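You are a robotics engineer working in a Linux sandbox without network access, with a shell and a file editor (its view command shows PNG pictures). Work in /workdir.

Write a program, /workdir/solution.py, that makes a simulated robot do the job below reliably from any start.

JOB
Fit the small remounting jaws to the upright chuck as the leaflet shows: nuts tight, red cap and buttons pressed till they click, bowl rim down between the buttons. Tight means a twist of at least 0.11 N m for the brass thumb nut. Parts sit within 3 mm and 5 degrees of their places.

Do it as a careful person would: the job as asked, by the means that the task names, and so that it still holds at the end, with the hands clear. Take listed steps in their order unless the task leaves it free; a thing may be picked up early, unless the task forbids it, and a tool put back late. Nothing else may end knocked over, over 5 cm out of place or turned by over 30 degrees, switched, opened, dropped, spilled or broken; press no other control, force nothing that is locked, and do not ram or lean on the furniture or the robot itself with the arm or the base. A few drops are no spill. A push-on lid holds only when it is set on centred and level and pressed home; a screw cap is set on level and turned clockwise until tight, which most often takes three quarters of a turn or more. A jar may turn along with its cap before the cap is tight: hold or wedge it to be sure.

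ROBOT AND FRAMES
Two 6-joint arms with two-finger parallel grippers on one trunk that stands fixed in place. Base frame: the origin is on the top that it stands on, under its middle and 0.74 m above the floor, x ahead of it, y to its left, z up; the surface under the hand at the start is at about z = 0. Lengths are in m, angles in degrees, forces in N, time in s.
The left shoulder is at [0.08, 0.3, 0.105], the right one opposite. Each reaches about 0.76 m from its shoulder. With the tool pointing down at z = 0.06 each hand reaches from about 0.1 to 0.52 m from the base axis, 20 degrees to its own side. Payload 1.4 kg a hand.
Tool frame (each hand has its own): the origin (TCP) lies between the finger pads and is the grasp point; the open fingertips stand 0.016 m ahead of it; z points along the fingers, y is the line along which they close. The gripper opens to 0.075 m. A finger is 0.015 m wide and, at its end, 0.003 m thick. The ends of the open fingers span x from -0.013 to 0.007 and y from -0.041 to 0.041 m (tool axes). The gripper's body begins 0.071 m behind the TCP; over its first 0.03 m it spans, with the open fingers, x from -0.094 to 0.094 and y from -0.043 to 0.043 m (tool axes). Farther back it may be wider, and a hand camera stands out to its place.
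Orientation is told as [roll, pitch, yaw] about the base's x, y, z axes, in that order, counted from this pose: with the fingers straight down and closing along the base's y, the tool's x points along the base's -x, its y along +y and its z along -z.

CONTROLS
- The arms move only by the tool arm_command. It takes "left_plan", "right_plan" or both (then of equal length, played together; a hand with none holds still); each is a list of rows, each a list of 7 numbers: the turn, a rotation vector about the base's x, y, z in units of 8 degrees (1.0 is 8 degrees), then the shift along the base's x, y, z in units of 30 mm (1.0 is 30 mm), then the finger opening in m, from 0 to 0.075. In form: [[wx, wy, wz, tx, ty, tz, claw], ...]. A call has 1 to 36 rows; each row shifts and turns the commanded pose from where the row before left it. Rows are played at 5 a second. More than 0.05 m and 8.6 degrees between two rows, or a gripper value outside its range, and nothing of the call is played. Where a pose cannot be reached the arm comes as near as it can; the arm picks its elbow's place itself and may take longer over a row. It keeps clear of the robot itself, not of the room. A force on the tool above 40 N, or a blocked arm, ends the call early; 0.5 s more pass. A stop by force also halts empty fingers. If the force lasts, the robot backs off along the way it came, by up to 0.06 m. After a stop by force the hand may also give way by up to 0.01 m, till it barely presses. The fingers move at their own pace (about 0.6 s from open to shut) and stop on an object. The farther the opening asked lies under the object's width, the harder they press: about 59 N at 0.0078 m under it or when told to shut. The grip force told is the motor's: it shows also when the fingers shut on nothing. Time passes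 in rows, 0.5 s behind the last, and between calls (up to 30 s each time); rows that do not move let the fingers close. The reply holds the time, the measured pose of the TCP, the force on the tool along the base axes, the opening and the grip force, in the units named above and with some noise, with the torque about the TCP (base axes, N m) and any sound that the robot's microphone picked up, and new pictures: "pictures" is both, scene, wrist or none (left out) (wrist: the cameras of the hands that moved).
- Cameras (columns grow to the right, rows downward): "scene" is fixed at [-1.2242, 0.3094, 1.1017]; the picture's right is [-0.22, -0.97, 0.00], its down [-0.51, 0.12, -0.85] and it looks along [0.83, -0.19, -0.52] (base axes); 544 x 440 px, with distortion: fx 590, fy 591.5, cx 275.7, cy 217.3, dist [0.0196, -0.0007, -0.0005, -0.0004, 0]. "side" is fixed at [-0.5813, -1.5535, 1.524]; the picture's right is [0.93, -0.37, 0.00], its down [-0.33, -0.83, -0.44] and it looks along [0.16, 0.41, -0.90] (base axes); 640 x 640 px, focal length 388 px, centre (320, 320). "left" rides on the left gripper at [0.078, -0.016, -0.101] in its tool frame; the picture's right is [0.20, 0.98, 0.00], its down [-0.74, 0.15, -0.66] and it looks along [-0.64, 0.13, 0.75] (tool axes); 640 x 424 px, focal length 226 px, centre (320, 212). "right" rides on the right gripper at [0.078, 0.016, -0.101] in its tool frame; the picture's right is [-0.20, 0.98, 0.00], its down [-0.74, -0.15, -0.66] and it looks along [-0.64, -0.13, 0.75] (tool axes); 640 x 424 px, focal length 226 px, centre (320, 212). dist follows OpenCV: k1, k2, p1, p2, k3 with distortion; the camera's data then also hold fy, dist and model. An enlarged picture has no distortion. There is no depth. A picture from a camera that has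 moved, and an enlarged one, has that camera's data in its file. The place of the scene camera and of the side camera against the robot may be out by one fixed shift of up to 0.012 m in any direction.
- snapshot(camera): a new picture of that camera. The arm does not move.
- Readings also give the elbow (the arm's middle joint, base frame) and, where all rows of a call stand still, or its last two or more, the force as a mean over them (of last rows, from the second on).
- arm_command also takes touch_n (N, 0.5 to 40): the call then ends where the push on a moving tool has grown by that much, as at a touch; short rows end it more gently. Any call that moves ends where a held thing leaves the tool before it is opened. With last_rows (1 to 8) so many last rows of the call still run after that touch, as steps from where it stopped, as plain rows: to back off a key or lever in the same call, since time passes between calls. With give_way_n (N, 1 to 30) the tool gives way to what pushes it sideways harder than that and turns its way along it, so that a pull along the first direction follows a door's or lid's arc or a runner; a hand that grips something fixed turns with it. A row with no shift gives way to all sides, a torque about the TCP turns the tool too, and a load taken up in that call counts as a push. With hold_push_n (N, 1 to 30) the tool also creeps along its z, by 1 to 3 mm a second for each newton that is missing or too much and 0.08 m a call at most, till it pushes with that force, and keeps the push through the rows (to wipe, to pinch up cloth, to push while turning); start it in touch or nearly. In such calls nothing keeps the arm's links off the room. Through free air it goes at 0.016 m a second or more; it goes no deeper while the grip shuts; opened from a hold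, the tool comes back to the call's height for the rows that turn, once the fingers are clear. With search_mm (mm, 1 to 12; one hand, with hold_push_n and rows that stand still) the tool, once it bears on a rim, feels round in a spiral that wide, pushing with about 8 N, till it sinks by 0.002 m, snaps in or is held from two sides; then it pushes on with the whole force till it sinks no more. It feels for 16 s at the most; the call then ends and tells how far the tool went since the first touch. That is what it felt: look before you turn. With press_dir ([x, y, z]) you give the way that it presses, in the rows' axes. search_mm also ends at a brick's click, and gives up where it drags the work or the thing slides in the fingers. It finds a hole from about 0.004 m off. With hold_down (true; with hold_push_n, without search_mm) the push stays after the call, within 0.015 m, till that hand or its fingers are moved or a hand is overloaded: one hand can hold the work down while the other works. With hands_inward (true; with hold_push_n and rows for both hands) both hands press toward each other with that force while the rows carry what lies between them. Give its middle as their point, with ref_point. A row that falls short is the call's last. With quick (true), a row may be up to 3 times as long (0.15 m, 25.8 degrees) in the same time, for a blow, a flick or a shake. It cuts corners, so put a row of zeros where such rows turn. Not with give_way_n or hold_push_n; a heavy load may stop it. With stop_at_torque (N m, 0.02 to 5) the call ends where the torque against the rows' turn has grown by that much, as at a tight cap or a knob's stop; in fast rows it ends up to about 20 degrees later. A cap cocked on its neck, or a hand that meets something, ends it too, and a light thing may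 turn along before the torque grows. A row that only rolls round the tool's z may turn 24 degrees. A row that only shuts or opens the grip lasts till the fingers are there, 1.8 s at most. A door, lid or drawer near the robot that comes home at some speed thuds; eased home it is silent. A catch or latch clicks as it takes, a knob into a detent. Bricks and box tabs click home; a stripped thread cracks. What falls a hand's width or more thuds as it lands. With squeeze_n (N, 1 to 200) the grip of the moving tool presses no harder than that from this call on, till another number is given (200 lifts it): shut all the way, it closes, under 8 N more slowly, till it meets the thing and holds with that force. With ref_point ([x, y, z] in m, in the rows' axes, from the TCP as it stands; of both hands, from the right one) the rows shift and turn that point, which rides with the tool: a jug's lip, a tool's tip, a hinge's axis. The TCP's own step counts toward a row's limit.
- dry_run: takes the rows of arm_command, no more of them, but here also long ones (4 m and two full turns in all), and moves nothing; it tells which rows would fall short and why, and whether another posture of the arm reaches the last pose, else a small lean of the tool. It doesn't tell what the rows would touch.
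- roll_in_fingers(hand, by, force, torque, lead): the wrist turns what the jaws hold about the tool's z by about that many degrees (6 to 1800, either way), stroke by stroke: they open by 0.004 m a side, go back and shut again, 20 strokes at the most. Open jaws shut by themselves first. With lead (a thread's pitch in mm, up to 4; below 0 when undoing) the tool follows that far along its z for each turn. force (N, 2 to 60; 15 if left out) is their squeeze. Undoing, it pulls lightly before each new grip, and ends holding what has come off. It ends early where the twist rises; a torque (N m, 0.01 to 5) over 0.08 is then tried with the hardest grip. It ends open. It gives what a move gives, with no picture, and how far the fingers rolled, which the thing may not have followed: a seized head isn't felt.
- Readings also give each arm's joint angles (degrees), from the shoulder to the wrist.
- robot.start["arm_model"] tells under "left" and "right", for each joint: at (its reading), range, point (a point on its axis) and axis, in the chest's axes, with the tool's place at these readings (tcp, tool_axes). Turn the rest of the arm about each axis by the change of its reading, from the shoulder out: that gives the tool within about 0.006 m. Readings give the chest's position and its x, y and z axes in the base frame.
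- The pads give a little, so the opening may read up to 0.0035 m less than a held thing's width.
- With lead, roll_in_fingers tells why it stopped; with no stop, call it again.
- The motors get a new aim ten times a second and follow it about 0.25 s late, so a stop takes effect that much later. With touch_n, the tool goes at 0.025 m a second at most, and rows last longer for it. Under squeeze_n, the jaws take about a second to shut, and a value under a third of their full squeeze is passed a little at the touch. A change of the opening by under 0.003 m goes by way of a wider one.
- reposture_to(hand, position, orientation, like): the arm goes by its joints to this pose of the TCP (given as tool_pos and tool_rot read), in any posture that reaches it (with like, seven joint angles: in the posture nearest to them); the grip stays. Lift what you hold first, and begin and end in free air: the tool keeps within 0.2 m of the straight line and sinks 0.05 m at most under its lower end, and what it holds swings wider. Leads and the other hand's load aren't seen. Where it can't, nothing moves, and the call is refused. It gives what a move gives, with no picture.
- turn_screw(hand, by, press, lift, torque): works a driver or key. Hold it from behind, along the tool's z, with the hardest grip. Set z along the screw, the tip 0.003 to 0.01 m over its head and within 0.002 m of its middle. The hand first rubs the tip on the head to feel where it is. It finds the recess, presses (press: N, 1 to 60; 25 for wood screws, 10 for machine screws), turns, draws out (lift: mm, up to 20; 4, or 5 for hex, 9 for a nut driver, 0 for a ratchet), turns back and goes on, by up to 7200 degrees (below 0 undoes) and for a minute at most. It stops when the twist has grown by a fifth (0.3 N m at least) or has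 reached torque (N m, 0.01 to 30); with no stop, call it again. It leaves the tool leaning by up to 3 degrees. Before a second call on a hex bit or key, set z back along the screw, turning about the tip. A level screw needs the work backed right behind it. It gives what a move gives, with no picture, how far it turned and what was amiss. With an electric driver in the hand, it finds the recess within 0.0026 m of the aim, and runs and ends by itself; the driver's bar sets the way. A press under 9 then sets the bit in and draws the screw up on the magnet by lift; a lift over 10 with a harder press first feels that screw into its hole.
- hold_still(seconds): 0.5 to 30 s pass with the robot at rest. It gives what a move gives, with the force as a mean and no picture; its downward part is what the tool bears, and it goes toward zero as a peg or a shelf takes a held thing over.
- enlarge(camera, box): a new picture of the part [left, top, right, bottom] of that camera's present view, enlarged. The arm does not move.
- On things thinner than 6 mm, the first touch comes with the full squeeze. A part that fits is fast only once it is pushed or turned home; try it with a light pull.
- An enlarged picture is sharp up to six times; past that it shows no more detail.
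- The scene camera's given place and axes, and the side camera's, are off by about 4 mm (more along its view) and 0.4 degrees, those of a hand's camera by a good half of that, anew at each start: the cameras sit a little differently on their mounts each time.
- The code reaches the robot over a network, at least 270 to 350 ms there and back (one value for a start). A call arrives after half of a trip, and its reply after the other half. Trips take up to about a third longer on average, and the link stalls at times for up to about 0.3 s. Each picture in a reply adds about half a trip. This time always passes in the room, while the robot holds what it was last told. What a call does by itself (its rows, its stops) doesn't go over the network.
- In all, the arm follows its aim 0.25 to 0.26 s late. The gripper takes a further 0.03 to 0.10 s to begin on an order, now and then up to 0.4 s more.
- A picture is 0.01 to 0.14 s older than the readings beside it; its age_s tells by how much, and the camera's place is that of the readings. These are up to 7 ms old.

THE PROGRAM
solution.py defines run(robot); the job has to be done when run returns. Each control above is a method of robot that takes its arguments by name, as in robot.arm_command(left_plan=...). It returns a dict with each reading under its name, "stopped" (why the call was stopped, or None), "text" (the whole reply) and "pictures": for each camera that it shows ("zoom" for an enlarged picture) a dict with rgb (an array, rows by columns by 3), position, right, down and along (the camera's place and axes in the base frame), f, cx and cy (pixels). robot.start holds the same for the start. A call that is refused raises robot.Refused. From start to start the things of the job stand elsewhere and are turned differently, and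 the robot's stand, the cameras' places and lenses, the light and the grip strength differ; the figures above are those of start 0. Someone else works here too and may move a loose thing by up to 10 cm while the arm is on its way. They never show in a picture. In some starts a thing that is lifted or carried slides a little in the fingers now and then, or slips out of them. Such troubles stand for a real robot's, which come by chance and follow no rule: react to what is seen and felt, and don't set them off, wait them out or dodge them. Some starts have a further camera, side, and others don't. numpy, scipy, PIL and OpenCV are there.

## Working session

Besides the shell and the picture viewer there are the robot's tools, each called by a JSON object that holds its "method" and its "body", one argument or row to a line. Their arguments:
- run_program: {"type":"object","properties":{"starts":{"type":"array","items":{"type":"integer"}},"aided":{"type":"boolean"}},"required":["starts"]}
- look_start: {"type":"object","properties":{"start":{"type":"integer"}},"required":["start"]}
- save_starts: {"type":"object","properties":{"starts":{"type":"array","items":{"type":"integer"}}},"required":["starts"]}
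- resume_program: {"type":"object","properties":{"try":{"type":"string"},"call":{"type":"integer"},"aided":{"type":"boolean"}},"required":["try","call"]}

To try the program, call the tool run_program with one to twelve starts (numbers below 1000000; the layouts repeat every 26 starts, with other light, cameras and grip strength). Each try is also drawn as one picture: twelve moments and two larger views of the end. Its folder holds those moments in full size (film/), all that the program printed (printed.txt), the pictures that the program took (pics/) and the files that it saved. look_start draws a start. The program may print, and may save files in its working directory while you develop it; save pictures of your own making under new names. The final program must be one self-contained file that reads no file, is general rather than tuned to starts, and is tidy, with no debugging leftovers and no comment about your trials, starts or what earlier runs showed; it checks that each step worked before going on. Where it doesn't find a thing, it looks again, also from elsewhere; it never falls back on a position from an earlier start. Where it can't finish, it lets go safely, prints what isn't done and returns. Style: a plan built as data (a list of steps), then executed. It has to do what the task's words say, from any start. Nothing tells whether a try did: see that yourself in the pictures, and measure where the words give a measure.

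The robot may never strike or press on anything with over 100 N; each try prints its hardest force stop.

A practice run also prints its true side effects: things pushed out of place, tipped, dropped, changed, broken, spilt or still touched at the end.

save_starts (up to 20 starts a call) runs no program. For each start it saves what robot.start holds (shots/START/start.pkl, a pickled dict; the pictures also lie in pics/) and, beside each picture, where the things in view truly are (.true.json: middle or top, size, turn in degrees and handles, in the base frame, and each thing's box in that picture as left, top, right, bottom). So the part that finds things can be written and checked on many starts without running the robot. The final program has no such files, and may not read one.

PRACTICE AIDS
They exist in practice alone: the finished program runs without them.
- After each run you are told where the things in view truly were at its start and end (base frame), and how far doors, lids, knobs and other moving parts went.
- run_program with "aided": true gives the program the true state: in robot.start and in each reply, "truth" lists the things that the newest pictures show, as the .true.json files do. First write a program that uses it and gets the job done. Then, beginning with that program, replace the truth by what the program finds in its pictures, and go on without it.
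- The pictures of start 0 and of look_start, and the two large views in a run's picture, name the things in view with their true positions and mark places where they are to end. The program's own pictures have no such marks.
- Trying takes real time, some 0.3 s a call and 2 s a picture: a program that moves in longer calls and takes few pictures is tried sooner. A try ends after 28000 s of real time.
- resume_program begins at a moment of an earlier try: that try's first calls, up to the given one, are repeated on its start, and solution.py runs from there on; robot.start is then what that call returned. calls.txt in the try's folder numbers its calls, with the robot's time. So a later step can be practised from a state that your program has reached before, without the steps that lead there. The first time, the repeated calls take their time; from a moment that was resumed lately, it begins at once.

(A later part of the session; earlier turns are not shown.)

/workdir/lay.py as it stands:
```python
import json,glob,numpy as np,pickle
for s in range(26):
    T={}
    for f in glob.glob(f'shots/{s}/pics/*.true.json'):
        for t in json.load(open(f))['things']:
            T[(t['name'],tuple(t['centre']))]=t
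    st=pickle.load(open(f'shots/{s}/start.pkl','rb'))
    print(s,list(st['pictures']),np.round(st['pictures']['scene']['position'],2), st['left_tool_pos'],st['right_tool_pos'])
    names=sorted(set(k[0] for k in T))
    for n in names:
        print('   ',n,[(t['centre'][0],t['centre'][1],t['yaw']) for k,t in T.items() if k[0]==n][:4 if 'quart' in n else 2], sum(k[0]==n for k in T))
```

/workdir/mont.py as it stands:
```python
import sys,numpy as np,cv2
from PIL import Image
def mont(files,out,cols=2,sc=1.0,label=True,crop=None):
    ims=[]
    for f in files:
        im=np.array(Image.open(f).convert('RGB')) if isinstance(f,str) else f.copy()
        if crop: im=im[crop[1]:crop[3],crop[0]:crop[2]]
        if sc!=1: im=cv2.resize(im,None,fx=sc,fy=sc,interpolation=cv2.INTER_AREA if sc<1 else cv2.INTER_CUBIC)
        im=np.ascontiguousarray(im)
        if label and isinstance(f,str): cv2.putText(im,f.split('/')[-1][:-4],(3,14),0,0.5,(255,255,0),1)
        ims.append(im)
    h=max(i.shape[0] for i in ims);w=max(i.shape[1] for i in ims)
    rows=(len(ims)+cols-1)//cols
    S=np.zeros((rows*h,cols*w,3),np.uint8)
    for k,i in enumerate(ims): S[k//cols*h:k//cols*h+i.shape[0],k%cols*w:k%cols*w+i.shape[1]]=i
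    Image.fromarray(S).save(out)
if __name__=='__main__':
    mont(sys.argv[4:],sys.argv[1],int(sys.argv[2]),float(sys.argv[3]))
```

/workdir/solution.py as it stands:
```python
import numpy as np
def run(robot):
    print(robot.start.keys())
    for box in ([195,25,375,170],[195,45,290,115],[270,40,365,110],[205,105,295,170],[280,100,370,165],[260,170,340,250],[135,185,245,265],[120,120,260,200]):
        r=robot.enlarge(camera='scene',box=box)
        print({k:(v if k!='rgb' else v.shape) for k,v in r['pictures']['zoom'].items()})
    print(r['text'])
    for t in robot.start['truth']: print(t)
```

View /workdir/v/a.png

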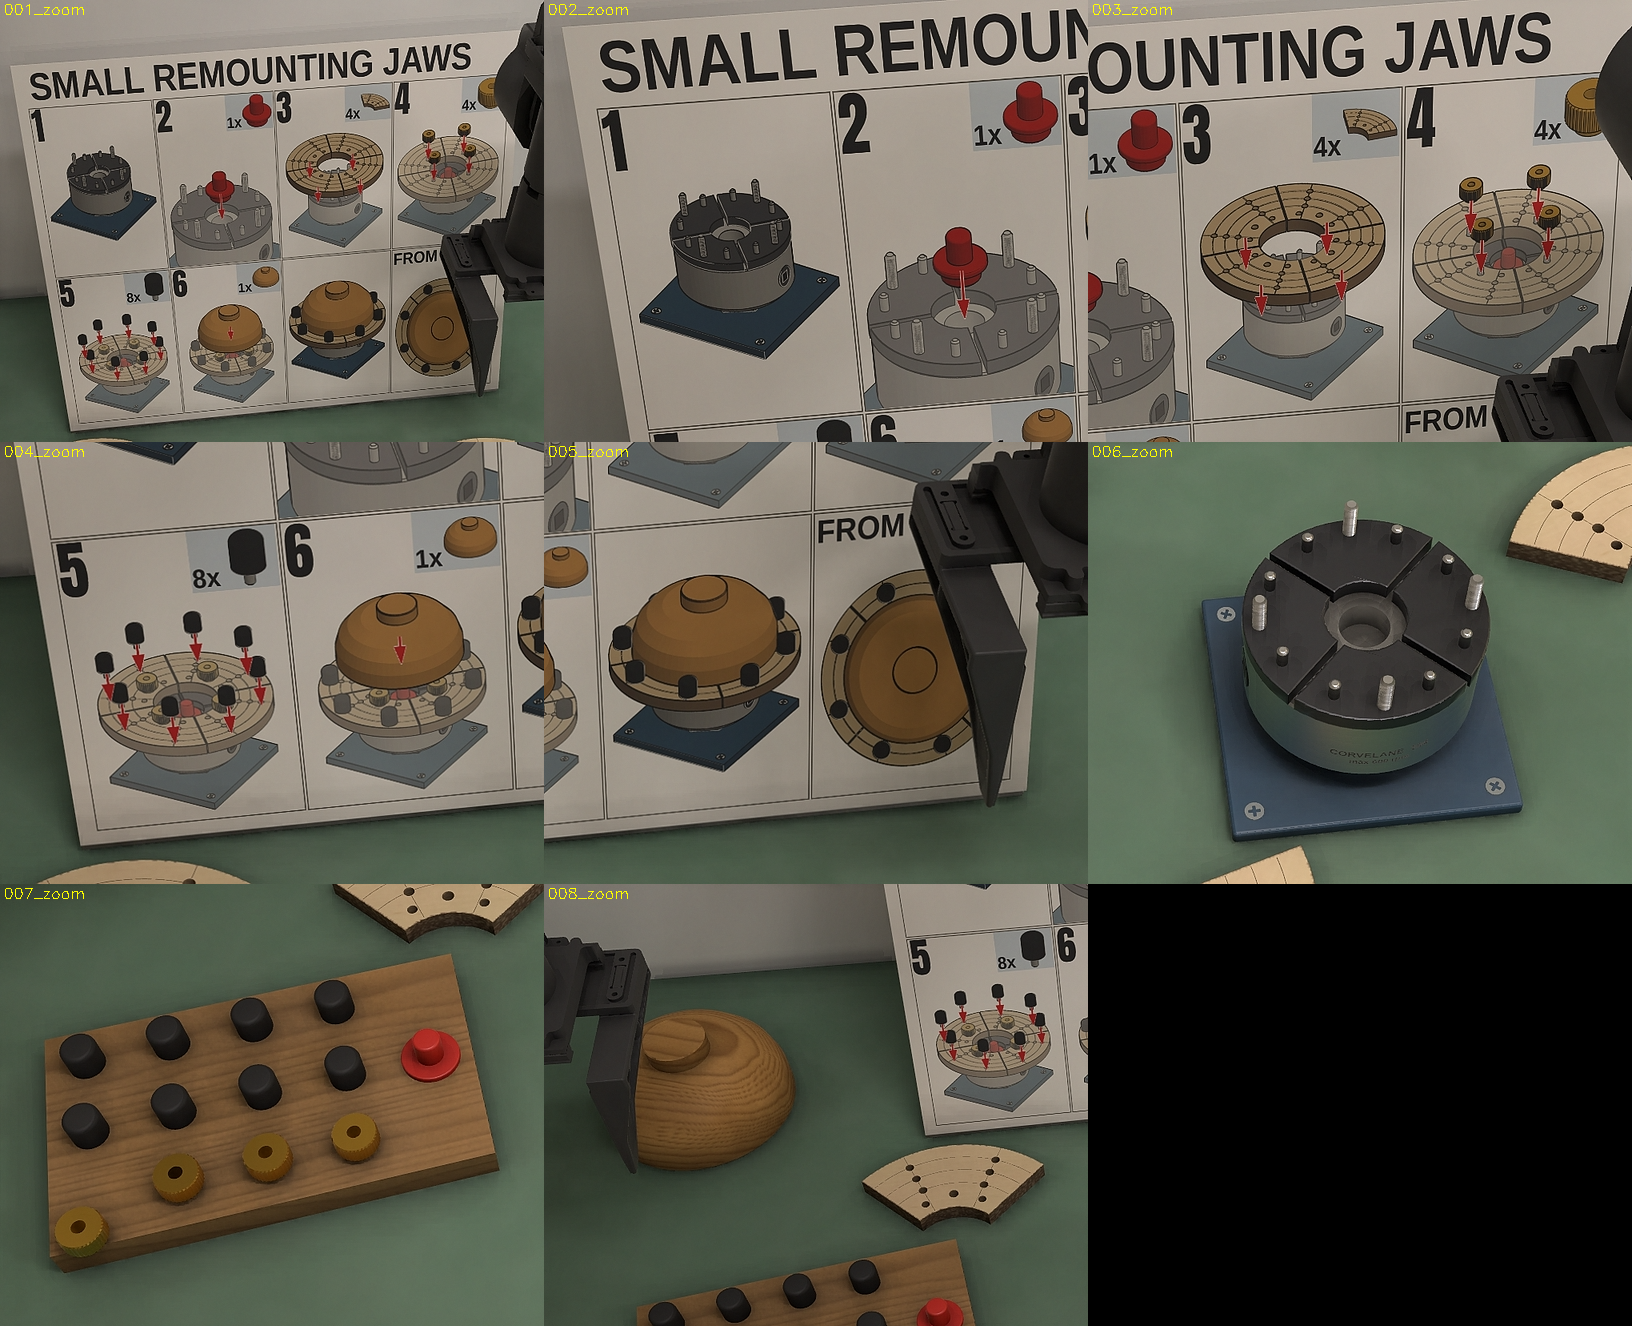

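View /workdir/runs/004_start3/film.png

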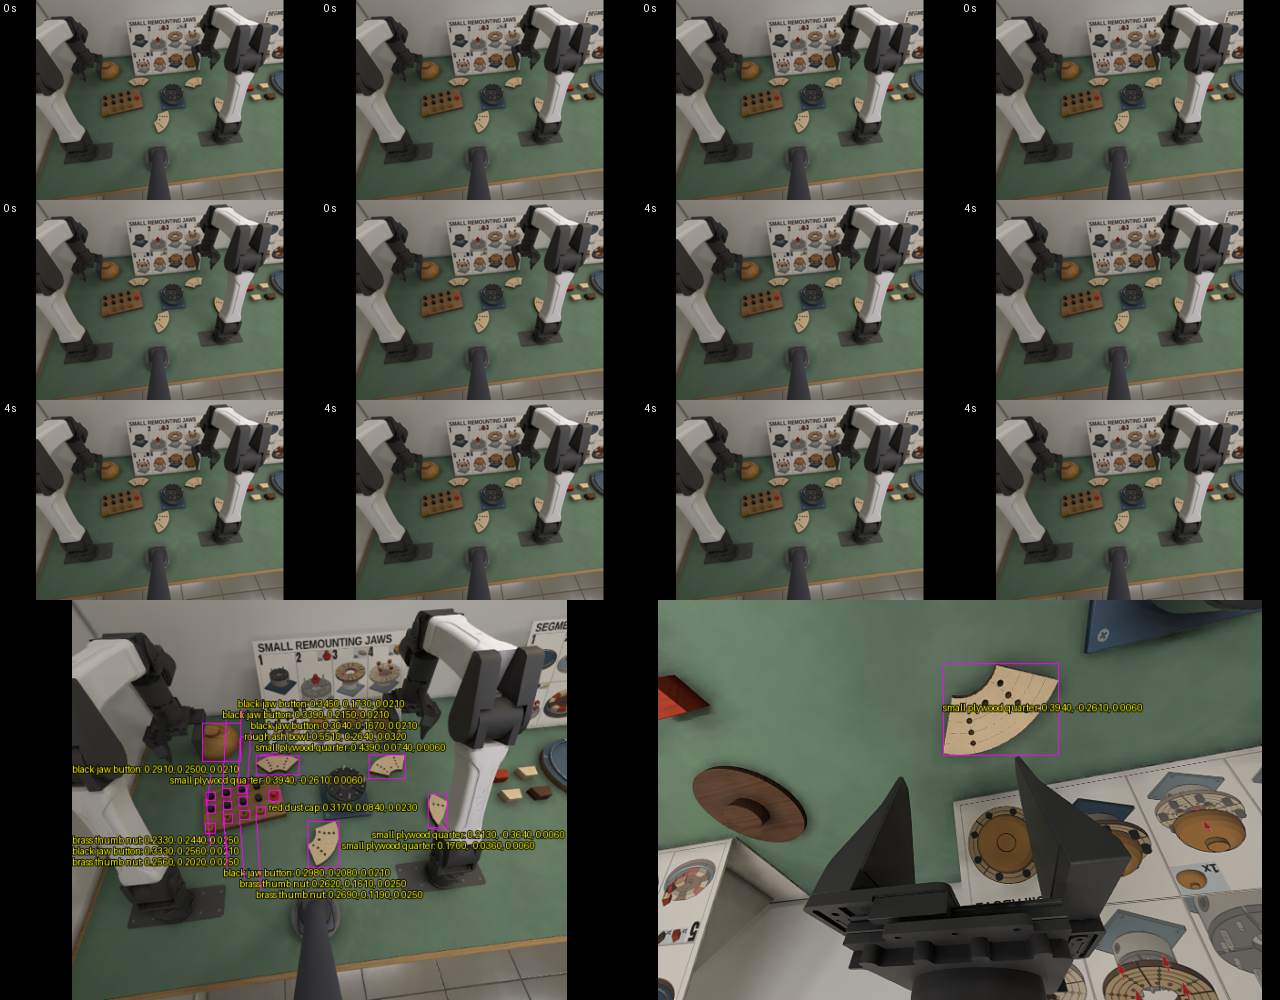

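```bash
cd /workdir; mkdir -p src
cat > src/x0.py <<'E'
import numpy as np, pickle, time
from scipy.spatial.transform import Rotation as Rot
R0=np.diag([-1.,1,-1])
def rpy(a): return Rot.from_euler('xyz',a,degrees=True).as_matrix()@R0
def torpy(R): return Rot.from_matrix(R@R0.T).as_euler('xyz',degrees=True)
LOG=[]
class A:
    def __init__(s,robot,h):
        s.r=robot;s.h=h;s.last=robot.start;s.p=np.array(s.last[h+'_tool_pos']);s.R=rpy(s.last[h+'_tool_rot']);s.g=0.075
    def rows(s,p,R,g,step=0.03,n=None):
        d=np.array(p)-s.p; w=Rot.from_matrix(R@s.R.T).as_rotvec(degrees=True)
        n=n or int(max(1,np.ceil(np.linalg.norm(d)/step),np.ceil(np.linalg.norm(w)/8)))
        s.p=np.array(p,float);s.R=R;s.g=g
        return [list(w/n/8)+list(d/n/0.03)+[g]]*n
    def go(s,p,R=None,g=None,still=1,n=None,tag='',**k):
        R=s.R if R is None else R; g=s.g if g is None else g
        rows=s.rows(p,R,g,n=n)+[[0]*6+[g]]*still
        t=time.time()
        r=s.r.arm_command(**{s.h+'_plan':[[float(x) for x in q] for q in rows]},**k); s.last=r
        e=np.array(r[s.h+'_tool_pos'])-s.p; er=Rot.from_matrix(rpy(r[s.h+'_tool_rot'])@s.R.T).as_rotvec(degrees=True)
        print(tag,'t',r['t'],'real %.1f'%(time.time()-t),'cmd',np.round(s.p,4),'err',np.round(e*1000,1),np.round(er,1),'F',r[s.h+'_force'],'j',r[s.h+'_joint angles'],r['stopped'])
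        LOG.append((tag,s.h,s.p.copy(),s.R.copy(),r))
        return r
    def zoom(s,P,half,tag=''):
        c=s.last['pictures'][s.h]; d=np.array(P)-c['position']; z=d@c['along']
        u=c['cx']+c['f']*(d@c['right'])/z; v=c['cy']+c['f']*(d@c['down'])/z
        hx=half;hy=half*424/640
        u=min(max(u,hx),640-hx);v=min(max(v,hy),424-hy)
        t=time.time()
        r=s.r.enlarge(camera=s.h,box=[int(u-hx),int(v-hy),int(u+hx),int(v+hy)])
        print('zoom real %.1f'%(time.time()-t),r['text'])
        LOG.append((tag+'z',s.h,s.p.copy(),s.R.copy(),r))
E
cat src/x0.py > solution.py; cat >> solution.py <<'E'
def run(robot):
    import os; print(os.getcwd(), os.cpu_count())
    a=A(robot,'right')
    C=np.array([0.31,-0.11,0.06])
    a.go([0.36,-0.25,0.14],rpy([0,0,0]))
    print(a.last['text'])
    for i in range(3): a.go(a.p,still=1)
    for i,(yaw,pit,off,z) in enumerate([(0,0,0.02,0.13),(45,0,0.03,0.12),(100,0,0.03,0.12),(140,0,0.02,0.12),(40,-15,0.03,0.15),(-30,0,0.03,0.12),(-65,0,0.02,0.12),(0,20,0.07,0.12)]):
        d=np.array([np.cos(np.radians(yaw)),np.sin(np.radians(yaw)),0])
        p=C+d*off;p[2]=z
        a.go(p,rpy([0,pit,yaw]),tag='chuck%d'%i,pictures='wrist')
        a.zoom(C,130,'chuck%d'%i)
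    Q=np.array([0.394,-0.261,0.012])
    for i,(yaw,pit,off,z) in enumerate([(0,0,0.02,0.12),(20,0,0.02,0.06),(-60,0,0.02,0.06),(0,20,0.06,0.07)]):
        d=np.array([np.cos(np.radians(yaw)),np.sin(np.radians(yaw)),0])
        p=Q+d*off;p[2]=z
        a.go(p,rpy([0,pit,yaw]),tag='q%d'%i,pictures='wrist')
        a.zoom(Q,130,'q%d'%i)
    a.go([0.33,-0.3,0.08],rpy([0,0,0]))
    for ax in range(3):
        for k in [1,1,1,1,1,1,-1,-1,-1,-1,-1,-1,-1,-1]:
            p=a.p.copy();p[ax]+=k*0.001
            a.go(p,still=0,tag='step%d'%ax)
    pickle.dump(LOG,open('log.pkl','wb'))
E
```

```text
(no output)
```

{"method": "run_program", "body": {
  "starts": [3]
}}

```text
start 3: the program ran to its end; ended at 91 s after 71 calls; force stops 0; side effects: none; picture: runs/005_start3/film.png
truly, at the start (base frame, m): small plywood quarter middle [0.213, -0.364, 0.006], turned 2.0 degrees; small plywood quarter middle [0.17, -0.036, 0.006], turned 151.0 degrees; small plywood quarter middle [0.394, -0.261, 0.006], turned -69.0 degrees; small plywood quarter middle [0.439, 0.074, 0.006], turned -90.0 degrees; rough ash bowl middle [0.551, 0.264, 0.032], turned -109.0 degrees; red dust cap middle [0.317, 0.084, 0.023], turned -81.0 degrees; brass thumb nut middle [0.233, 0.244, 0.025], turned -127.0 degrees; black jaw button middle [0.291, 0.25, 0.021], turned -81.0 degrees; black jaw button middle [0.333, 0.256, 0.021], turned -81.0 degrees; brass thumb nut middle [0.256, 0.202, 0.025], turned -81.0 degrees; black jaw button middle [0.298, 0.208, 0.021], turned -81.0 degrees; black jaw button middle [0.339, 0.215, 0.021], turned -81.0 degrees; brass thumb nut middle [0.262, 0.161, 0.025], turned -81.0 degrees; black jaw button middle [0.304, 0.167, 0.021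], turned -81.0 degrees; black jaw button middle [0.345, 0.173, 0.021], turned -81.0 degrees; brass thumb nut middle [0.269, 0.119, 0.025], turned -81.0 degrees
truly, at the end (base frame, m): small plywood quarter middle [0.213, -0.364, 0.006], turned 2.0 degrees; small plywood quarter middle [0.17, -0.036, 0.006], turned 151.0 degrees; small plywood quarter middle [0.394, -0.261, 0.006], turned -69.0 degrees; small plywood quarter middle [0.439, 0.074, 0.006], turned -90.0 degrees; rough ash bowl middle [0.551, 0.264, 0.032], turned -109.0 degrees; red dust cap middle [0.317, 0.084, 0.023], turned -81.0 degrees; brass thumb nut middle [0.233, 0.244, 0.025], turned -127.0 degrees; black jaw button middle [0.291, 0.25, 0.021], turned -81.0 degrees; black jaw button middle [0.333, 0.256, 0.021], turned -81.0 degrees; brass thumb nut middle [0.256, 0.202, 0.025], turned -81.0 degrees; black jaw button middle [0.298, 0.208, 0.021], turned -81.0 degrees; black jaw button middle [0.339, 0.215, 0.021], turned -81.0 degrees; brass thumb nut middle [0.262, 0.161, 0.025], turned -81.0 degrees; black jaw button middle [0.304, 0.167, 0.021], turned -81.0 degrees; black jaw button middle [0.345, 0.173, 0.021], turned -81.0 degrees; brass thumb nut middle [0.269, 0.119, 0.025], turned -81.0 degrees
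8.8] F [0.8, 0.2, 0.0] j [-8.4, -5.2, 0.0, 120.0, 57.4, 86.1, 20.7] None
step1 t 75.7 real 1.4 cmd [ 0.328 -0.302  0.08 ] err [-31.7  -7.2  -2.6] [  4.7  -7.4 -28.9] F [0.0, -0.2, -0.1] j [-8.7, -5.2, 0.0, 120.0, 57.4, 86.1, 20.5] None
step2 t 76.8 real 0.8 cmd [ 0.328 -0.302  0.081] err [-31.7  -7.2  -3.6] [  4.7  -7.4 -28.9] F [1.3, 0.0, -0.7] j [-8.7, -5.2, 0.0, 120.0, 57.4, 86.1, 20.5] None
step2 t 78.0 real 0.9 cmd [ 0.328 -0.302  0.082] err [-31.7  -7.2  -4.5] [  4.7  -7.4 -28.9] F [0.0, 0.2, -0.8] j [-8.7, -5.2, 0.0, 120.0, 57.4, 86.1, 20.5] None
step2 t 79.0 real 0.8 cmd [ 0.328 -0.302  0.083] err [-31.6  -7.   -5.4] [  4.8  -7.4 -28.8] F [0.0, -0.2, -0.3] j [-8.7, -5.2, 0.0, 120.0, 57.4, 86.1, 20.5] None
step2 t 80.1 real 0.6 cmd [ 0.328 -0.302  0.084] err [-31.   -7.4  -6.1] [  4.7  -7.5 -28.8] F [0.4, 0.1, -1.0] j [-8.7, -5.2, 0.0, 119.9, 57.5, 86.1, 20.4] None
step2 t 81.2 real 1.6 cmd [ 0.328 -0.302  0.085] err [-29.9  -7.3  -5.3] [  4.8  -7.7 -28.8] F [0.3, 0.1, -0.5] j [-8.7, -5.2, 0.0, 119.5, 57.6, 86.1, 20.5] None
step2 t 82.3 real 0.9 cmd [ 0.328 -0.302  0.086] err [-30.2  -7.1  -6.1] [  4.8  -7.6 -28.8] F [0.6, 0.5, 0.3] j [-8.7, -5.2, 0.0, 119.5, 57.7, 86.1, 20.5] None
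step2 t 83.3 real 0.6 cmd [ 0.328 -0.302  0.085] err [-30.1  -7.   -5.1] [  4.8  -7.7 -28.7] F [1.1, -0.5, -1.2] j [-8.6, -5.2, 0.0, 119.5, 57.7, 86.1, 20.4] None
step2 t 84.4 real 0.7 cmd [ 0.328 -0.302  0.084] err [-30.1  -7.6  -4.1] [  4.8  -7.7 -28.8] F [0.9, 0.0, -0.5] j [-8.8, -5.2, 0.0, 119.5, 57.7, 86.1, 20.3] None
step2 t 85.5 real 0.7 cmd [ 0.328 -0.302  0.083] err [-30.1  -7.6  -3.2] [  4.8  -7.7 -28.8] F [1.2, 0.2, 0.0] j [-8.8, -5.2, 0.0, 119.5, 57.7, 86.0, 20.3] None
step2 t 86.5 real 1.3 cmd [ 0.328 -0.302  0.082] err [-30.1  -7.8  -2.2] [  4.8  -7.7 -28.8] F [0.9, 0.2, 0.6] j [-8.8, -5.2, 0.0, 119.5, 57.6, 86.1, 20.3] None
step2 t 87.6 real 0.8 cmd [ 0.328 -0.302  0.081] err [-30.2  -7.8  -1.3] [  4.8  -7.7 -28.8] F [1.0, 0.3, 0.9] j [-8.8, -5.2, 0.0, 119.5, 57.6, 86.0, 20.3] None
step2 t 88.7 real 0.8 cmd [ 0.328 -0.302  0.08 ] err [-29.7  -8.1  -0.6] [  4.7  -7.8 -28.8] F [0.4, 0.8, 0.1] j [-8.8, -5.2, 0.0, 119.5, 57.5, 86.0, 20.3] None
step2 t 89.8 real 0.7 cmd [ 0.328 -0.302  0.079] err [-29.4  -7.9  -0.2] [  4.8  -7.8 -28.8] F [0.9, -0.6, 0.8] j [-8.8, -5.2, 0.0, 119.7, 57.3, 86.1, 20.3] None
step2 t 90.9 real 0.8 cmd [ 0.328 -0.302  0.078] err [-30.5  -7.6  -0.1] [  4.8  -7.7 -28.8] F [1.3, 0.1, 0.5] j [-8.8, -5.2, 0.0, 119.9, 57.2, 86.0, 20.3] None
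```

```bash
cd /workdir; d=$(ls -d runs/*|tail -1); ls $d; cat $d/printed.txt | cut -c1-220
```

```text
calls.txt
film
film.png
log.pkl
pics
printed.txt
solution.py
/workdir/runs/005_start3 2
 t 1.6 real 1.4 cmd [ 0.36 -0.25  0.14] err [ 3.4  0.5 -2.4] [ 0.4  0.3 -0. ] F [1.8, 0.3, 1.1] j [8.1, 17.8, 0.0, 81.1, 81.3, 89.6, 8.1] None
t: 1.6
left_tool_pos: [0.3968, 0.2946, 0.1154]
left_tool_rot: [-0.6, 0.7, 0.1]
left_force: [-1.2, 0.3, -0.4]
left_moment: [-0.02, 0.01, -0.01]
left_opening: 0.075
left_finger_force: 0.0
left_joint angles: [0.5, 25.0, 0.0, 76.3, 79.4, 89.3, 0.6]
left_elbow: [0.1927, 0.2993, 0.3431]
right_tool_pos: [0.3634, -0.2495, 0.1376]
right_tool_rot: [0.4, 0.3, 0.0]
right_force: [1.8, 0.3, 1.1]
right_moment: [0.03, 0.0, 0.01]
right_opening: 0.075
right_finger_force: 0.0
right_joint angles: [8.1, 17.8, 0.0, 81.1, 81.3, 89.6, 8.1]
right_elbow: [0.1576, -0.2879, 0.355]
right joints allow a turn about the tool's z of: [110.0, -130.0]
chest position: [-0.0001, -0.0001, 0.1051]
chest axes: [[1.0, 0.0, 0.0], [0.0, 1.0, 0.0], [0.0, 0.0, 1.0]]
head pan, tilt: [-6.6, 56.9]
 t 2.8 real 0.8 cmd [ 0.36 -0.25  0.14] err [ 3.4  0.5 -2.4] [ 0.4  0.3 -0. ] F [2.5, -0.3, 0.7] j [8.1, 17.8, 0.0, 81.1, 81.3, 89.6, 8.0] None
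 t 4.1 real 0.8 cmd [ 0.36 -0.25  0.14] err [ 3.3  0.5 -2.4] [ 0.4  0.3 -0. ] F [1.8, -0.2, 0.6] j [8.1, 17.8, 0.0, 81.1, 81.3, 89.6, 8.0] None
 t 5.4 real 1.1 cmd [ 0.36 -0.25  0.14] err [ 3.3  0.6 -2.4] [ 0.4  0.3 -0. ] F [2.0, -0.8, 0.3] j [8.1, 17.8, 0.0, 81.1, 81.3, 89.6, 8.1] None
chuck0 t 7.5 real 2.9 cmd [ 0.33 -0.11  0.13] err [-3.5 -0.4  2.6] [0.6 0.2 0.3] F [-1.4, -1.1, -0.6] j [31.1, 20.4, 0.0, 78.7, 80.7, 89.4, 30.8] None
zoom real 1.0 2.46 times; it has an f, cx and cy of its own
chuck1 t 10.5 real 2.0 cmd [ 0.3312 -0.0888  0.12  ] err [-1.2 -2.1  1.6] [ 0.1  0.3 -0.7] F [-1.4, -1.4, -0.6] j [38.4, 25.6, 0.0, 73.9, 80.6, 89.8, -5.9] None
zoom real 1.0 2.46 times; it has an f, cx and cy of its own
chuck2 t 13.7 real 2.1 cmd [ 0.3048 -0.0805  0.12  ] err [-0.4 -1.2 -3.4] [-0.8  0.9 -0.9] F [0.8, 1.0, 0.4] j [47.7, 19.1, 0.0, 84.3, 77.8, 89.8, -51.4] None
zoom real 1.0 2.46 times; it has an f, cx and cy of its own
chuck3 t 16.5 real 2.4 cmd [ 0.2947 -0.0971  0.12  ] err [-0.4 -0.5 -2.6] [-0.7  0.7 -0.4] F [1.3, 1.7, 0.0] j [49.0, 8.3, 0.0, 97.4, 75.3, 89.9, -90.6] None
zoom real 1.2 2.46 times; it has an f, cx and cy of its own
chuck4 t 20.9 real 2.8 cmd [ 0.333  -0.0907  0.15  ] err [-6.1 -1.6 -1.7] [-0.4  1.1  0.7] F [-2.3, -2.1, -1.6] j [37.7, 11.5, 0.0, 85.7, 68.9, 88.9, -2.8] None
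zoom real 0.8 2.46 times; it has an f, cx and cy of its own
chuck5 t 24.5 real 2.8 cmd [ 0.336 -0.125  0.12 ] err [1.7 2.1 3.6] [ 0.3 -1.5  0.7] F [-1.7, -0.4, 0.4] j [26.4, 16.3, 0.0, 86.1, 76.2, 90.4, 55.7] None
zoom real 1.2 2.45 times; it has an f, cx and cy of its own
chuck6 t 27.4 real 3.1 cmd [ 0.3185 -0.1281  0.12  ] err [-1.4  0.  -3.3] [-0.6  0.8  0.8] F [0.6, 0.6, -0.6] j [25.7, 8.4, 0.0, 97.5, 75.2, 90.2, 89.9] None
zoom real 1.0 2.46 times; it has an f, cx and cy of its own
chuck7 t 30.1 real 2.0 cmd [ 0.38 -0.11  0.12] err [-29.2  -7.4  -0.5] [ -4.7  -9.  -28.8] F [-2.0, -0.4, -0.8] j [23.1, 28.8, 0.0, 72.2, 87.1, 83.3, 51.9] None
zoom real 1.2 2.45 times; it has an f, cx and cy of its own
q0 t 33.2 real 2.8 cmd [ 0.414 -0.261  0.12 ] err [-31.2  -6.9  -4.3] [  5.   -7.1 -28.7] F [1.9, -0.4, 0.6] j [0.3, 12.1, 0.0, 93.0, 66.9, 86.9, 29.3] None
zoom real 0.8 2.46 times; it has an f, cx and cy of its own
q1 t 35.6 real 1.7 cmd [ 0.4128 -0.2542  0.06  ] err [-29.5  -9.4   2.1] [  7.4  -6.2 -29. ] F [-1.2, -0.9, 1.1] j [2.2, 14.9, 0.0, 101.6, 55.5, 84.8, 11.7] None
zoom real 1.2 2.46 times; it has an f, cx and cy of its own
q2 t 39.4 real 3.2 cmd [ 0.404  -0.2783  0.06  ] err [-26.   -6.1  -3.7] [ -3.9  -8.4 -27.9] F [0.0, -0.1, -0.7] j [-2.2, 5.7, 0.0, 113.9, 52.9, 95.5, 85.4] None
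zoom real 1.0 2.46 times; it has an f, cx and cy of its own
q3 t 42.8 real 2.9 cmd [ 0.454 -0.261  0.07 ] err [-28.8  -9.2  -0.8] [ -5.   -9.1 -29.2] F [-3.6, 0.1, -0.9] j [0.0, 40.7, 0.0, 64.6, 84.6, 87.2, 29.4] None
zoom real 1.1 2.46 times; it has an f, cx and cy of its own
 t 45.6 real 1.8 cmd [ 0.33 -0.3   0.08] err [-28.9  -5.8  -2.2] [  4.8  -7.3 -28.6] F [0.1, 0.3, -0.2] j [-7.8, -4.1, 0.0, 118.9, 57.5, 86.1, 21.1] None
step0 t 46.8 real 0.9 cmd [ 0.331 -0.3    0.08 ] err [-29.9  -5.8  -2.3] [  4.8  -7.3 -28.6] F [0.2, 0.3, -0.3] j [-7.8, -4.1, 0.0, 118.9, 57.5, 86.1, 21.1] None
step0 t 47.8 real 0.8 cmd [ 0.332 -0.3    0.08 ] err [-30.9  -6.9  -2.3] [  4.8  -7.3 -28.8] F [0.2, 0.5, 0.7] j [-8.0, -4.1, 0.0, 119.0, 57.5, 86.1, 21.1] None
step0 t 48.9 real 1.5 cmd [ 0.333 -0.3    0.08 ] err [-31.9  -7.1  -2.3] [  4.8  -7.3 -28.8] F [0.1, 0.3, 0.7] j [-8.1, -4.1, 0.0, 119.0, 57.5, 86.1, 21.0] None
step0 t 50.0 real 0.7 cmd [ 0.334 -0.3    0.08 ] err [-32.8  -7.2  -2.4] [  4.8  -7.3 -28.8] F [0.0, 0.4, 0.5] j [-8.1, -4.1, 0.0, 119.0, 57.5, 86.1, 21.0] None
step0 t 51.1 real 0.6 cmd [ 0.335 -0.3    0.08 ] err [-33.8  -7.2  -2.4] [  4.8  -7.3 -28.8] F [-0.2, 0.2, 0.4] j [-8.1, -4.1, 0.0, 119.0, 57.5, 86.1, 21.0] None
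step0 t 52.1 real 0.7 cmd [ 0.336 -0.3    0.08 ] err [-34.7  -7.2  -2.4] [  4.8  -7.3 -28.8] F [-0.2, 1.0, -0.4] j [-8.1, -4.1, 0.0, 118.9, 57.4, 86.1, 21.0] None
step0 t 53.2 real 0.6 cmd [ 0.335 -0.3    0.08 ] err [-33.7  -7.3  -2.3] [  4.8  -7.3 -28.8] F [0.0, 0.1, 0.2] j [-8.1, -4.1, 0.0, 118.9, 57.5, 86.1, 21.0] None
step0 t 54.3 real 1.5 cmd [ 0.334 -0.3    0.08 ] err [-32.7  -7.3  -2.2] [  4.8  -7.3 -28.8] F [-0.4, 0.1, 0.4] j [-8.1, -4.1, 0.0, 118.9, 57.5, 86.1, 21.0] None
step0 t 55.4 real 0.9 cmd [ 0.333 -0.3    0.08 ] err [-31.7  -7.3  -2.1] [  4.8  -7.3 -28.8] F [0.3, 0.4, -0.1] j [-8.2, -4.1, 0.0, 118.9, 57.5, 86.1, 21.0] None
step0 t 56.5 real 0.8 cmd [ 0.332 -0.3    0.08 ] err [-30.8  -7.4  -2.1] [  4.8  -7.3 -28.8] F [0.7, 0.3, 0.3] j [-8.2, -4.2, 0.0, 118.9, 57.5, 86.1, 21.0] None
step0 t 57.5 real 0.6 cmd [ 0.331 -0.3    0.08 ] err [-30.2  -7.4  -1.9] [  4.8  -7.4 -28.8] F [0.9, 1.0, -0.4] j [-8.2, -4.3, 0.0, 119.0, 57.5, 86.1, 21.0] None
step0 t 58.6 real 0.9 cmd [ 0.33 -0.3   0.08] err [-30.2  -7.3  -1.9] [  4.7  -7.5 -28.9] F [1.5, 0.0, -0.5] j [-8.2, -4.6, 0.0, 119.3, 57.5, 86.1, 21.0] None
step0 t 59.7 real 1.4 cmd [ 0.329 -0.3    0.08 ] err [-30.1  -8.4  -2.2] [  4.7  -7.4 -28.9] F [2.9, -0.2, 0.8] j [-8.4, -4.7, 0.0, 119.5, 57.5, 86.1, 20.8] None
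step0 t 60.8 real 0.6 cmd [ 0.328 -0.3    0.08 ] err [-29.4  -8.7  -1.8] [  4.7  -7.5 -28.8] F [1.0, 0.3, 0.1] j [-8.5, -4.9, 0.0, 119.5, 57.5, 86.1, 20.7] None
step1 t 61.8 real 0.9 cmd [ 0.328 -0.299  0.08 ] err [-31.1  -8.8  -2.6] [  4.8  -7.4 -28.7] F [2.4, 0.0, 0.4] j [-8.3, -5.1, 0.0, 119.9, 57.4, 86.1, 20.7] None
step1 t 62.9 real 0.9 cmd [ 0.328 -0.298  0.08 ] err [-31.2  -8.8  -2.8] [  4.8  -7.4 -28.6] F [1.5, -0.5, -0.3] j [-8.1, -5.1, 0.0, 119.9, 57.4, 86.1, 20.8] None
step1 t 64.0 real 0.9 cmd [ 0.328 -0.297  0.08 ] err [-31.2  -9.4  -2.9] [  4.8  -7.3 -28.6] F [1.6, -0.5, 0.5] j [-8.1, -5.1, 0.0, 119.9, 57.4, 86.1, 20.8] None
step1 t 65.0 real 1.4 cmd [ 0.328 -0.296  0.08 ] err [-31.  -10.   -2.7] [  4.8  -7.3 -28.5] F [1.7, -0.4, 0.0] j [-8.0, -5.1, 0.0, 119.9, 57.4, 86.1, 20.9] None
step1 t 66.1 real 0.8 cmd [ 0.328 -0.295  0.08 ] err [-31.1 -10.5  -2.7] [  4.8  -7.3 -28.5] F [1.5, -1.1, 0.5] j [-7.8, -5.1, 0.0, 120.0, 57.4, 86.1, 21.0] None
step1 t 67.2 real 0.6 cmd [ 0.328 -0.294  0.08 ] err [-31.  -10.3  -2.8] [  4.8  -7.3 -28.4] F [2.3, -1.3, -0.4] j [-7.6, -5.1, 0.0, 120.0, 57.4, 86.1, 21.2] None
step1 t 68.2 real 0.9 cmd [ 0.328 -0.295  0.08 ] err [-31.1  -9.4  -2.8] [  4.8  -7.3 -28.4] F [1.3, -0.1, 0.4] j [-7.6, -5.1, 0.0, 120.0, 57.4, 86.1, 21.1] None
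step1 t 69.3 real 0.9 cmd [ 0.328 -0.296  0.08 ] err [-31.3  -8.9  -2.9] [  4.8  -7.3 -28.5] F [1.1, 0.0, 0.0] j [-7.8, -5.1, 0.0, 120.0, 57.4, 86.1, 21.1] None
step1 t 70.4 real 1.5 cmd [ 0.328 -0.297  0.08 ] err [-31.4  -8.2  -2.8] [  4.8  -7.3 -28.6] F [-0.1, -0.5, 0.8] j [-7.9, -5.2, 0.0, 120.0, 57.4, 86.1, 21.1] None
step1 t 71.4 real 0.8 cmd [ 0.328 -0.298  0.08 ] err [-31.1  -7.5  -2.5] [  4.8  -7.3 -28.6] F [0.1, 0.8, -0.1] j [-7.9, -5.2, 0.0, 120.0, 57.4, 86.1, 21.1] None
step1 t 72.5 real 0.9 cmd [ 0.328 -0.299  0.08 ] err [-31.2  -7.8  -2.7] [  4.8  -7.3 -28.7] F [0.3, -0.5, 0.5] j [-8.2, -5.2, 0.0, 120.0, 57.4, 86.1, 20.9] None
step1 t 73.6 real 0.8 cmd [ 0.328 -0.3    0.08 ] err [-31.2  -6.8  -2.7] [  4.8  -7.3 -28.8] F [0.2, 0.5, -0.4] j [-8.2, -5.2, 0.0, 120.0, 57.4, 86.1, 20.9] None
step1 t 74.7 real 0.8 cmd [ 0.328 -0.301  0.08 ] err [-31.5  -6.8  -2.8] [  4.8  -7.4 -28.8] F [0.8, 0.2, 0.0] j [-8.4, -5.2, 0.0, 120.0, 57.4, 86.1, 20.7] None
step1 t 75.7 real 1.4 cmd [ 0.328 -0.302  0.08 ] err [-31.7  -7.2  -2.6] [  4.7  -7.4 -28.9] F [0.0, -0.2, -0.1] j [-8.7, -5.2, 0.0, 120.0, 57.4, 86.1, 20.5] None
step2 t 76.8 real 0.8 cmd [ 0.328 -0.302  0.081] err [-31.7  -7.2  -3.6] [  4.7  -7.4 -28.9] F [1.3, 0.0, -0.7] j [-8.7, -5.2, 0.0, 120.0, 57.4, 86.1, 20.5] None
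step2 t 78.0 real 0.9 cmd [ 0.328 -0.302  0.082] err [-31.7  -7.2  -4.5] [  4.7  -7.4 -28.9] F [0.0, 0.2, -0.8] j [-8.7, -5.2, 0.0, 120.0, 57.4, 86.1, 20.5] None
step2 t 79.0 real 0.8 cmd [ 0.328 -0.302  0.083] err [-31.6  -7.   -5.4] [  4.8  -7.4 -28.8] F [0.0, -0.2, -0.3] j [-8.7, -5.2, 0.0, 120.0, 57.4, 86.1, 20.5] None
step2 t 80.1 real 0.6 cmd [ 0.328 -0.302  0.084] err [-31.   -7.4  -6.1] [  4.7  -7.5 -28.8] F [0.4, 0.1, -1.0] j [-8.7, -5.2, 0.0, 119.9, 57.5, 86.1, 20.4] None
step2 t 81.2 real 1.6 cmd [ 0.328 -0.302  0.085] err [-29.9  -7.3  -5.3] [  4.8  -7.7 -28.8] F [0.3, 0.1, -0.5] j [-8.7, -5.2, 0.0, 119.5, 57.6, 86.1, 20.5] None
step2 t 82.3 real 0.9 cmd [ 0.328 -0.302  0.086] err [-30.2  -7.1  -6.1] [  4.8  -7.6 -28.8] F [0.6, 0.5, 0.3] j [-8.7, -5.2, 0.0, 119.5, 57.7, 86.1, 20.5] None
step2 t 83.3 real 0.6 cmd [ 0.328 -0.302  0.085] err [-30.1  -7.   -5.1] [  4.8  -7.7 -28.7] F [1.1, -0.5, -1.2] j [-8.6, -5.2, 0.0, 119.5, 57.7, 86.1, 20.4] None
step2 t 84.4 real 0.7 cmd [ 0.328 -0.302  0.084] err [-30.1  -7.6  -4.1] [  4.8  -7.7 -28.8] F [0.9, 0.0, -0.5] j [-8.8, -5.2, 0.0, 119.5, 57.7, 86.1, 20.3] None
step2 t 85.5 real 0.7 cmd [ 0.328 -0.302  0.083] err [-30.1  -7.6  -3.2] [  4.8  -7.7 -28.8] F [1.2, 0.2, 0.0] j [-8.8, -5.2, 0.0, 119.5, 57.7, 86.0, 20.3] None
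step2 t 86.5 real 1.3 cmd [ 0.328 -0.302  0.082] err [-30.1  -7.8  -2.2] [  4.8  -7.7 -28.8] F [0.9, 0.2, 0.6] j [-8.8, -5.2, 0.0, 119.5, 57.6, 86.1, 20.3] None
step2 t 87.6 real 0.8 cmd [ 0.328 -0.302  0.081] err [-30.2  -7.8  -1.3] [  4.8  -7.7 -28.8] F [1.0, 0.3, 0.9] j [-8.8, -5.2, 0.0, 119.5, 57.6, 86.0, 20.3] None
step2 t 88.7 real 0.8 cmd [ 0.328 -0.302  0.08 ] err [-29.7  -8.1  -0.6] [  4.7  -7.8 -28.8] F [0.4, 0.8, 0.1] j [-8.8, -5.2, 0.0, 119.5, 57.5, 86.0, 20.3] None
step2 t 89.8 real 0.7 cmd [ 0.328 -0.302  0.079] err [-29.4  -7.9  -0.2] [  4.8  -7.8 -28.8] F [0.9, -0.6, 0.8] j [-8.8, -5.2, 0.0, 119.7, 57.3, 86.1, 20.3] None
step2 t 90.9 real 0.8 cmd [ 0.328 -0.302  0.078] err [-30.5  -7.6  -0.1] [  4.8  -7.7 -28.8] F [1.3, 0.1, 0.5] j [-8.8, -5.2, 0.0, 119.9, 57.2, 86.0, 20.3] None
```

```bash
cd /workdir; d=runs/005_start3; ls $d/pics/*.png | tr '\n' ' ' | sed 's#runs/005_start3/pics/##g'; python3 mont.py v/a.png 3 1 $(ls $d/pics/*.png | grep -v 000_ | head -12); python3 - <<'E'
import pickle
L=pickle.load(open('/workdir/runs/005_start3/log.pkl','rb'))
for l in L:
    if l[0]=='chuck7': print(l[4]['text']); print(l[4].keys())
E
```

```text
000_left.png 000_right.png 000_scene.png 000_side.png 006_right.png 007_zoom.png 008_right.png 010_zoom.png 011_right.png 012_zoom.png 013_right.png 015_zoom.png 016_right.png 017_zoom.png 018_right.png 020_zoom.png 021_right.png 022_zoom.png 023_right.png 025_zoom.png 026_right.png 027_zoom.png 028_right.png 030_zoom.png 031_right.png 032_zoom.png 033_right.png 035_zoom.png t: 30.1
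left_tool_pos: [0.3968, 0.2947, 0.1153]
left_tool_rot: [-0.6, 0.7, 0.1]
left_force: [0.1, 0.2, -0.1]
left_moment: [0.0, 0.0, 0.0]
left_opening: 0.075
left_finger_force: 0.0
left_joint angles: [0.5, 25.0, 0.0, 76.3, 79.4, 89.3, 0.6]
left_elbow: [0.1927, 0.2993, 0.3431]
right_tool_pos: [0.3508, -0.1174, 0.1195]
right_tool_rot: [-2.3, 10.2, -29.5]
right_force: [-2.0, -0.4, -0.8]
right_moment: [-0.02, -0.06, -0.04]
right_opening: 0.075
right_finger_force: 0.1
right_joint angles: [23.1, 28.8, 0.0, 72.2, 87.1, 83.3, 51.9]
right_elbow: [0.1951, -0.2383, 0.3368]
right hand out of reach, approached as far as the arm can: row 6 (row 6: joint 4 at its end (1 is at the shoulder); short by 0.008 m and 8.0 degrees)
right joints allow a turn about the tool's z of: [60.0, -10.0]
chest position: [-0.0001, -0.0001, 0.1051]
chest axes: [[1.0, 0.0, 0.0], [0.0, 1.0, 0.0], [0.0, 0.0, 1.0]]
head pan, tilt: [-6.6, 56.9]
dict_keys(['stopped', 'text', 't', 'left_tool_pos', 'left_tool_rot', 'left_force', 'left_moment', 'left_opening', 'left_finger_force', 'left_joint angles', 'left_elbow', 'right_tool_pos', 'right_tool_rot', 'right_force', 'right_moment', 'right_opening', 'right_finger_force', 'right_joint angles', 'right_elbow', 'right hand out of reach, approached as far as the arm can', "right joints allow a turn about the tool's z of", 'chest position', 'chest axes', 'head pan, tilt', 'pictures'])
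```

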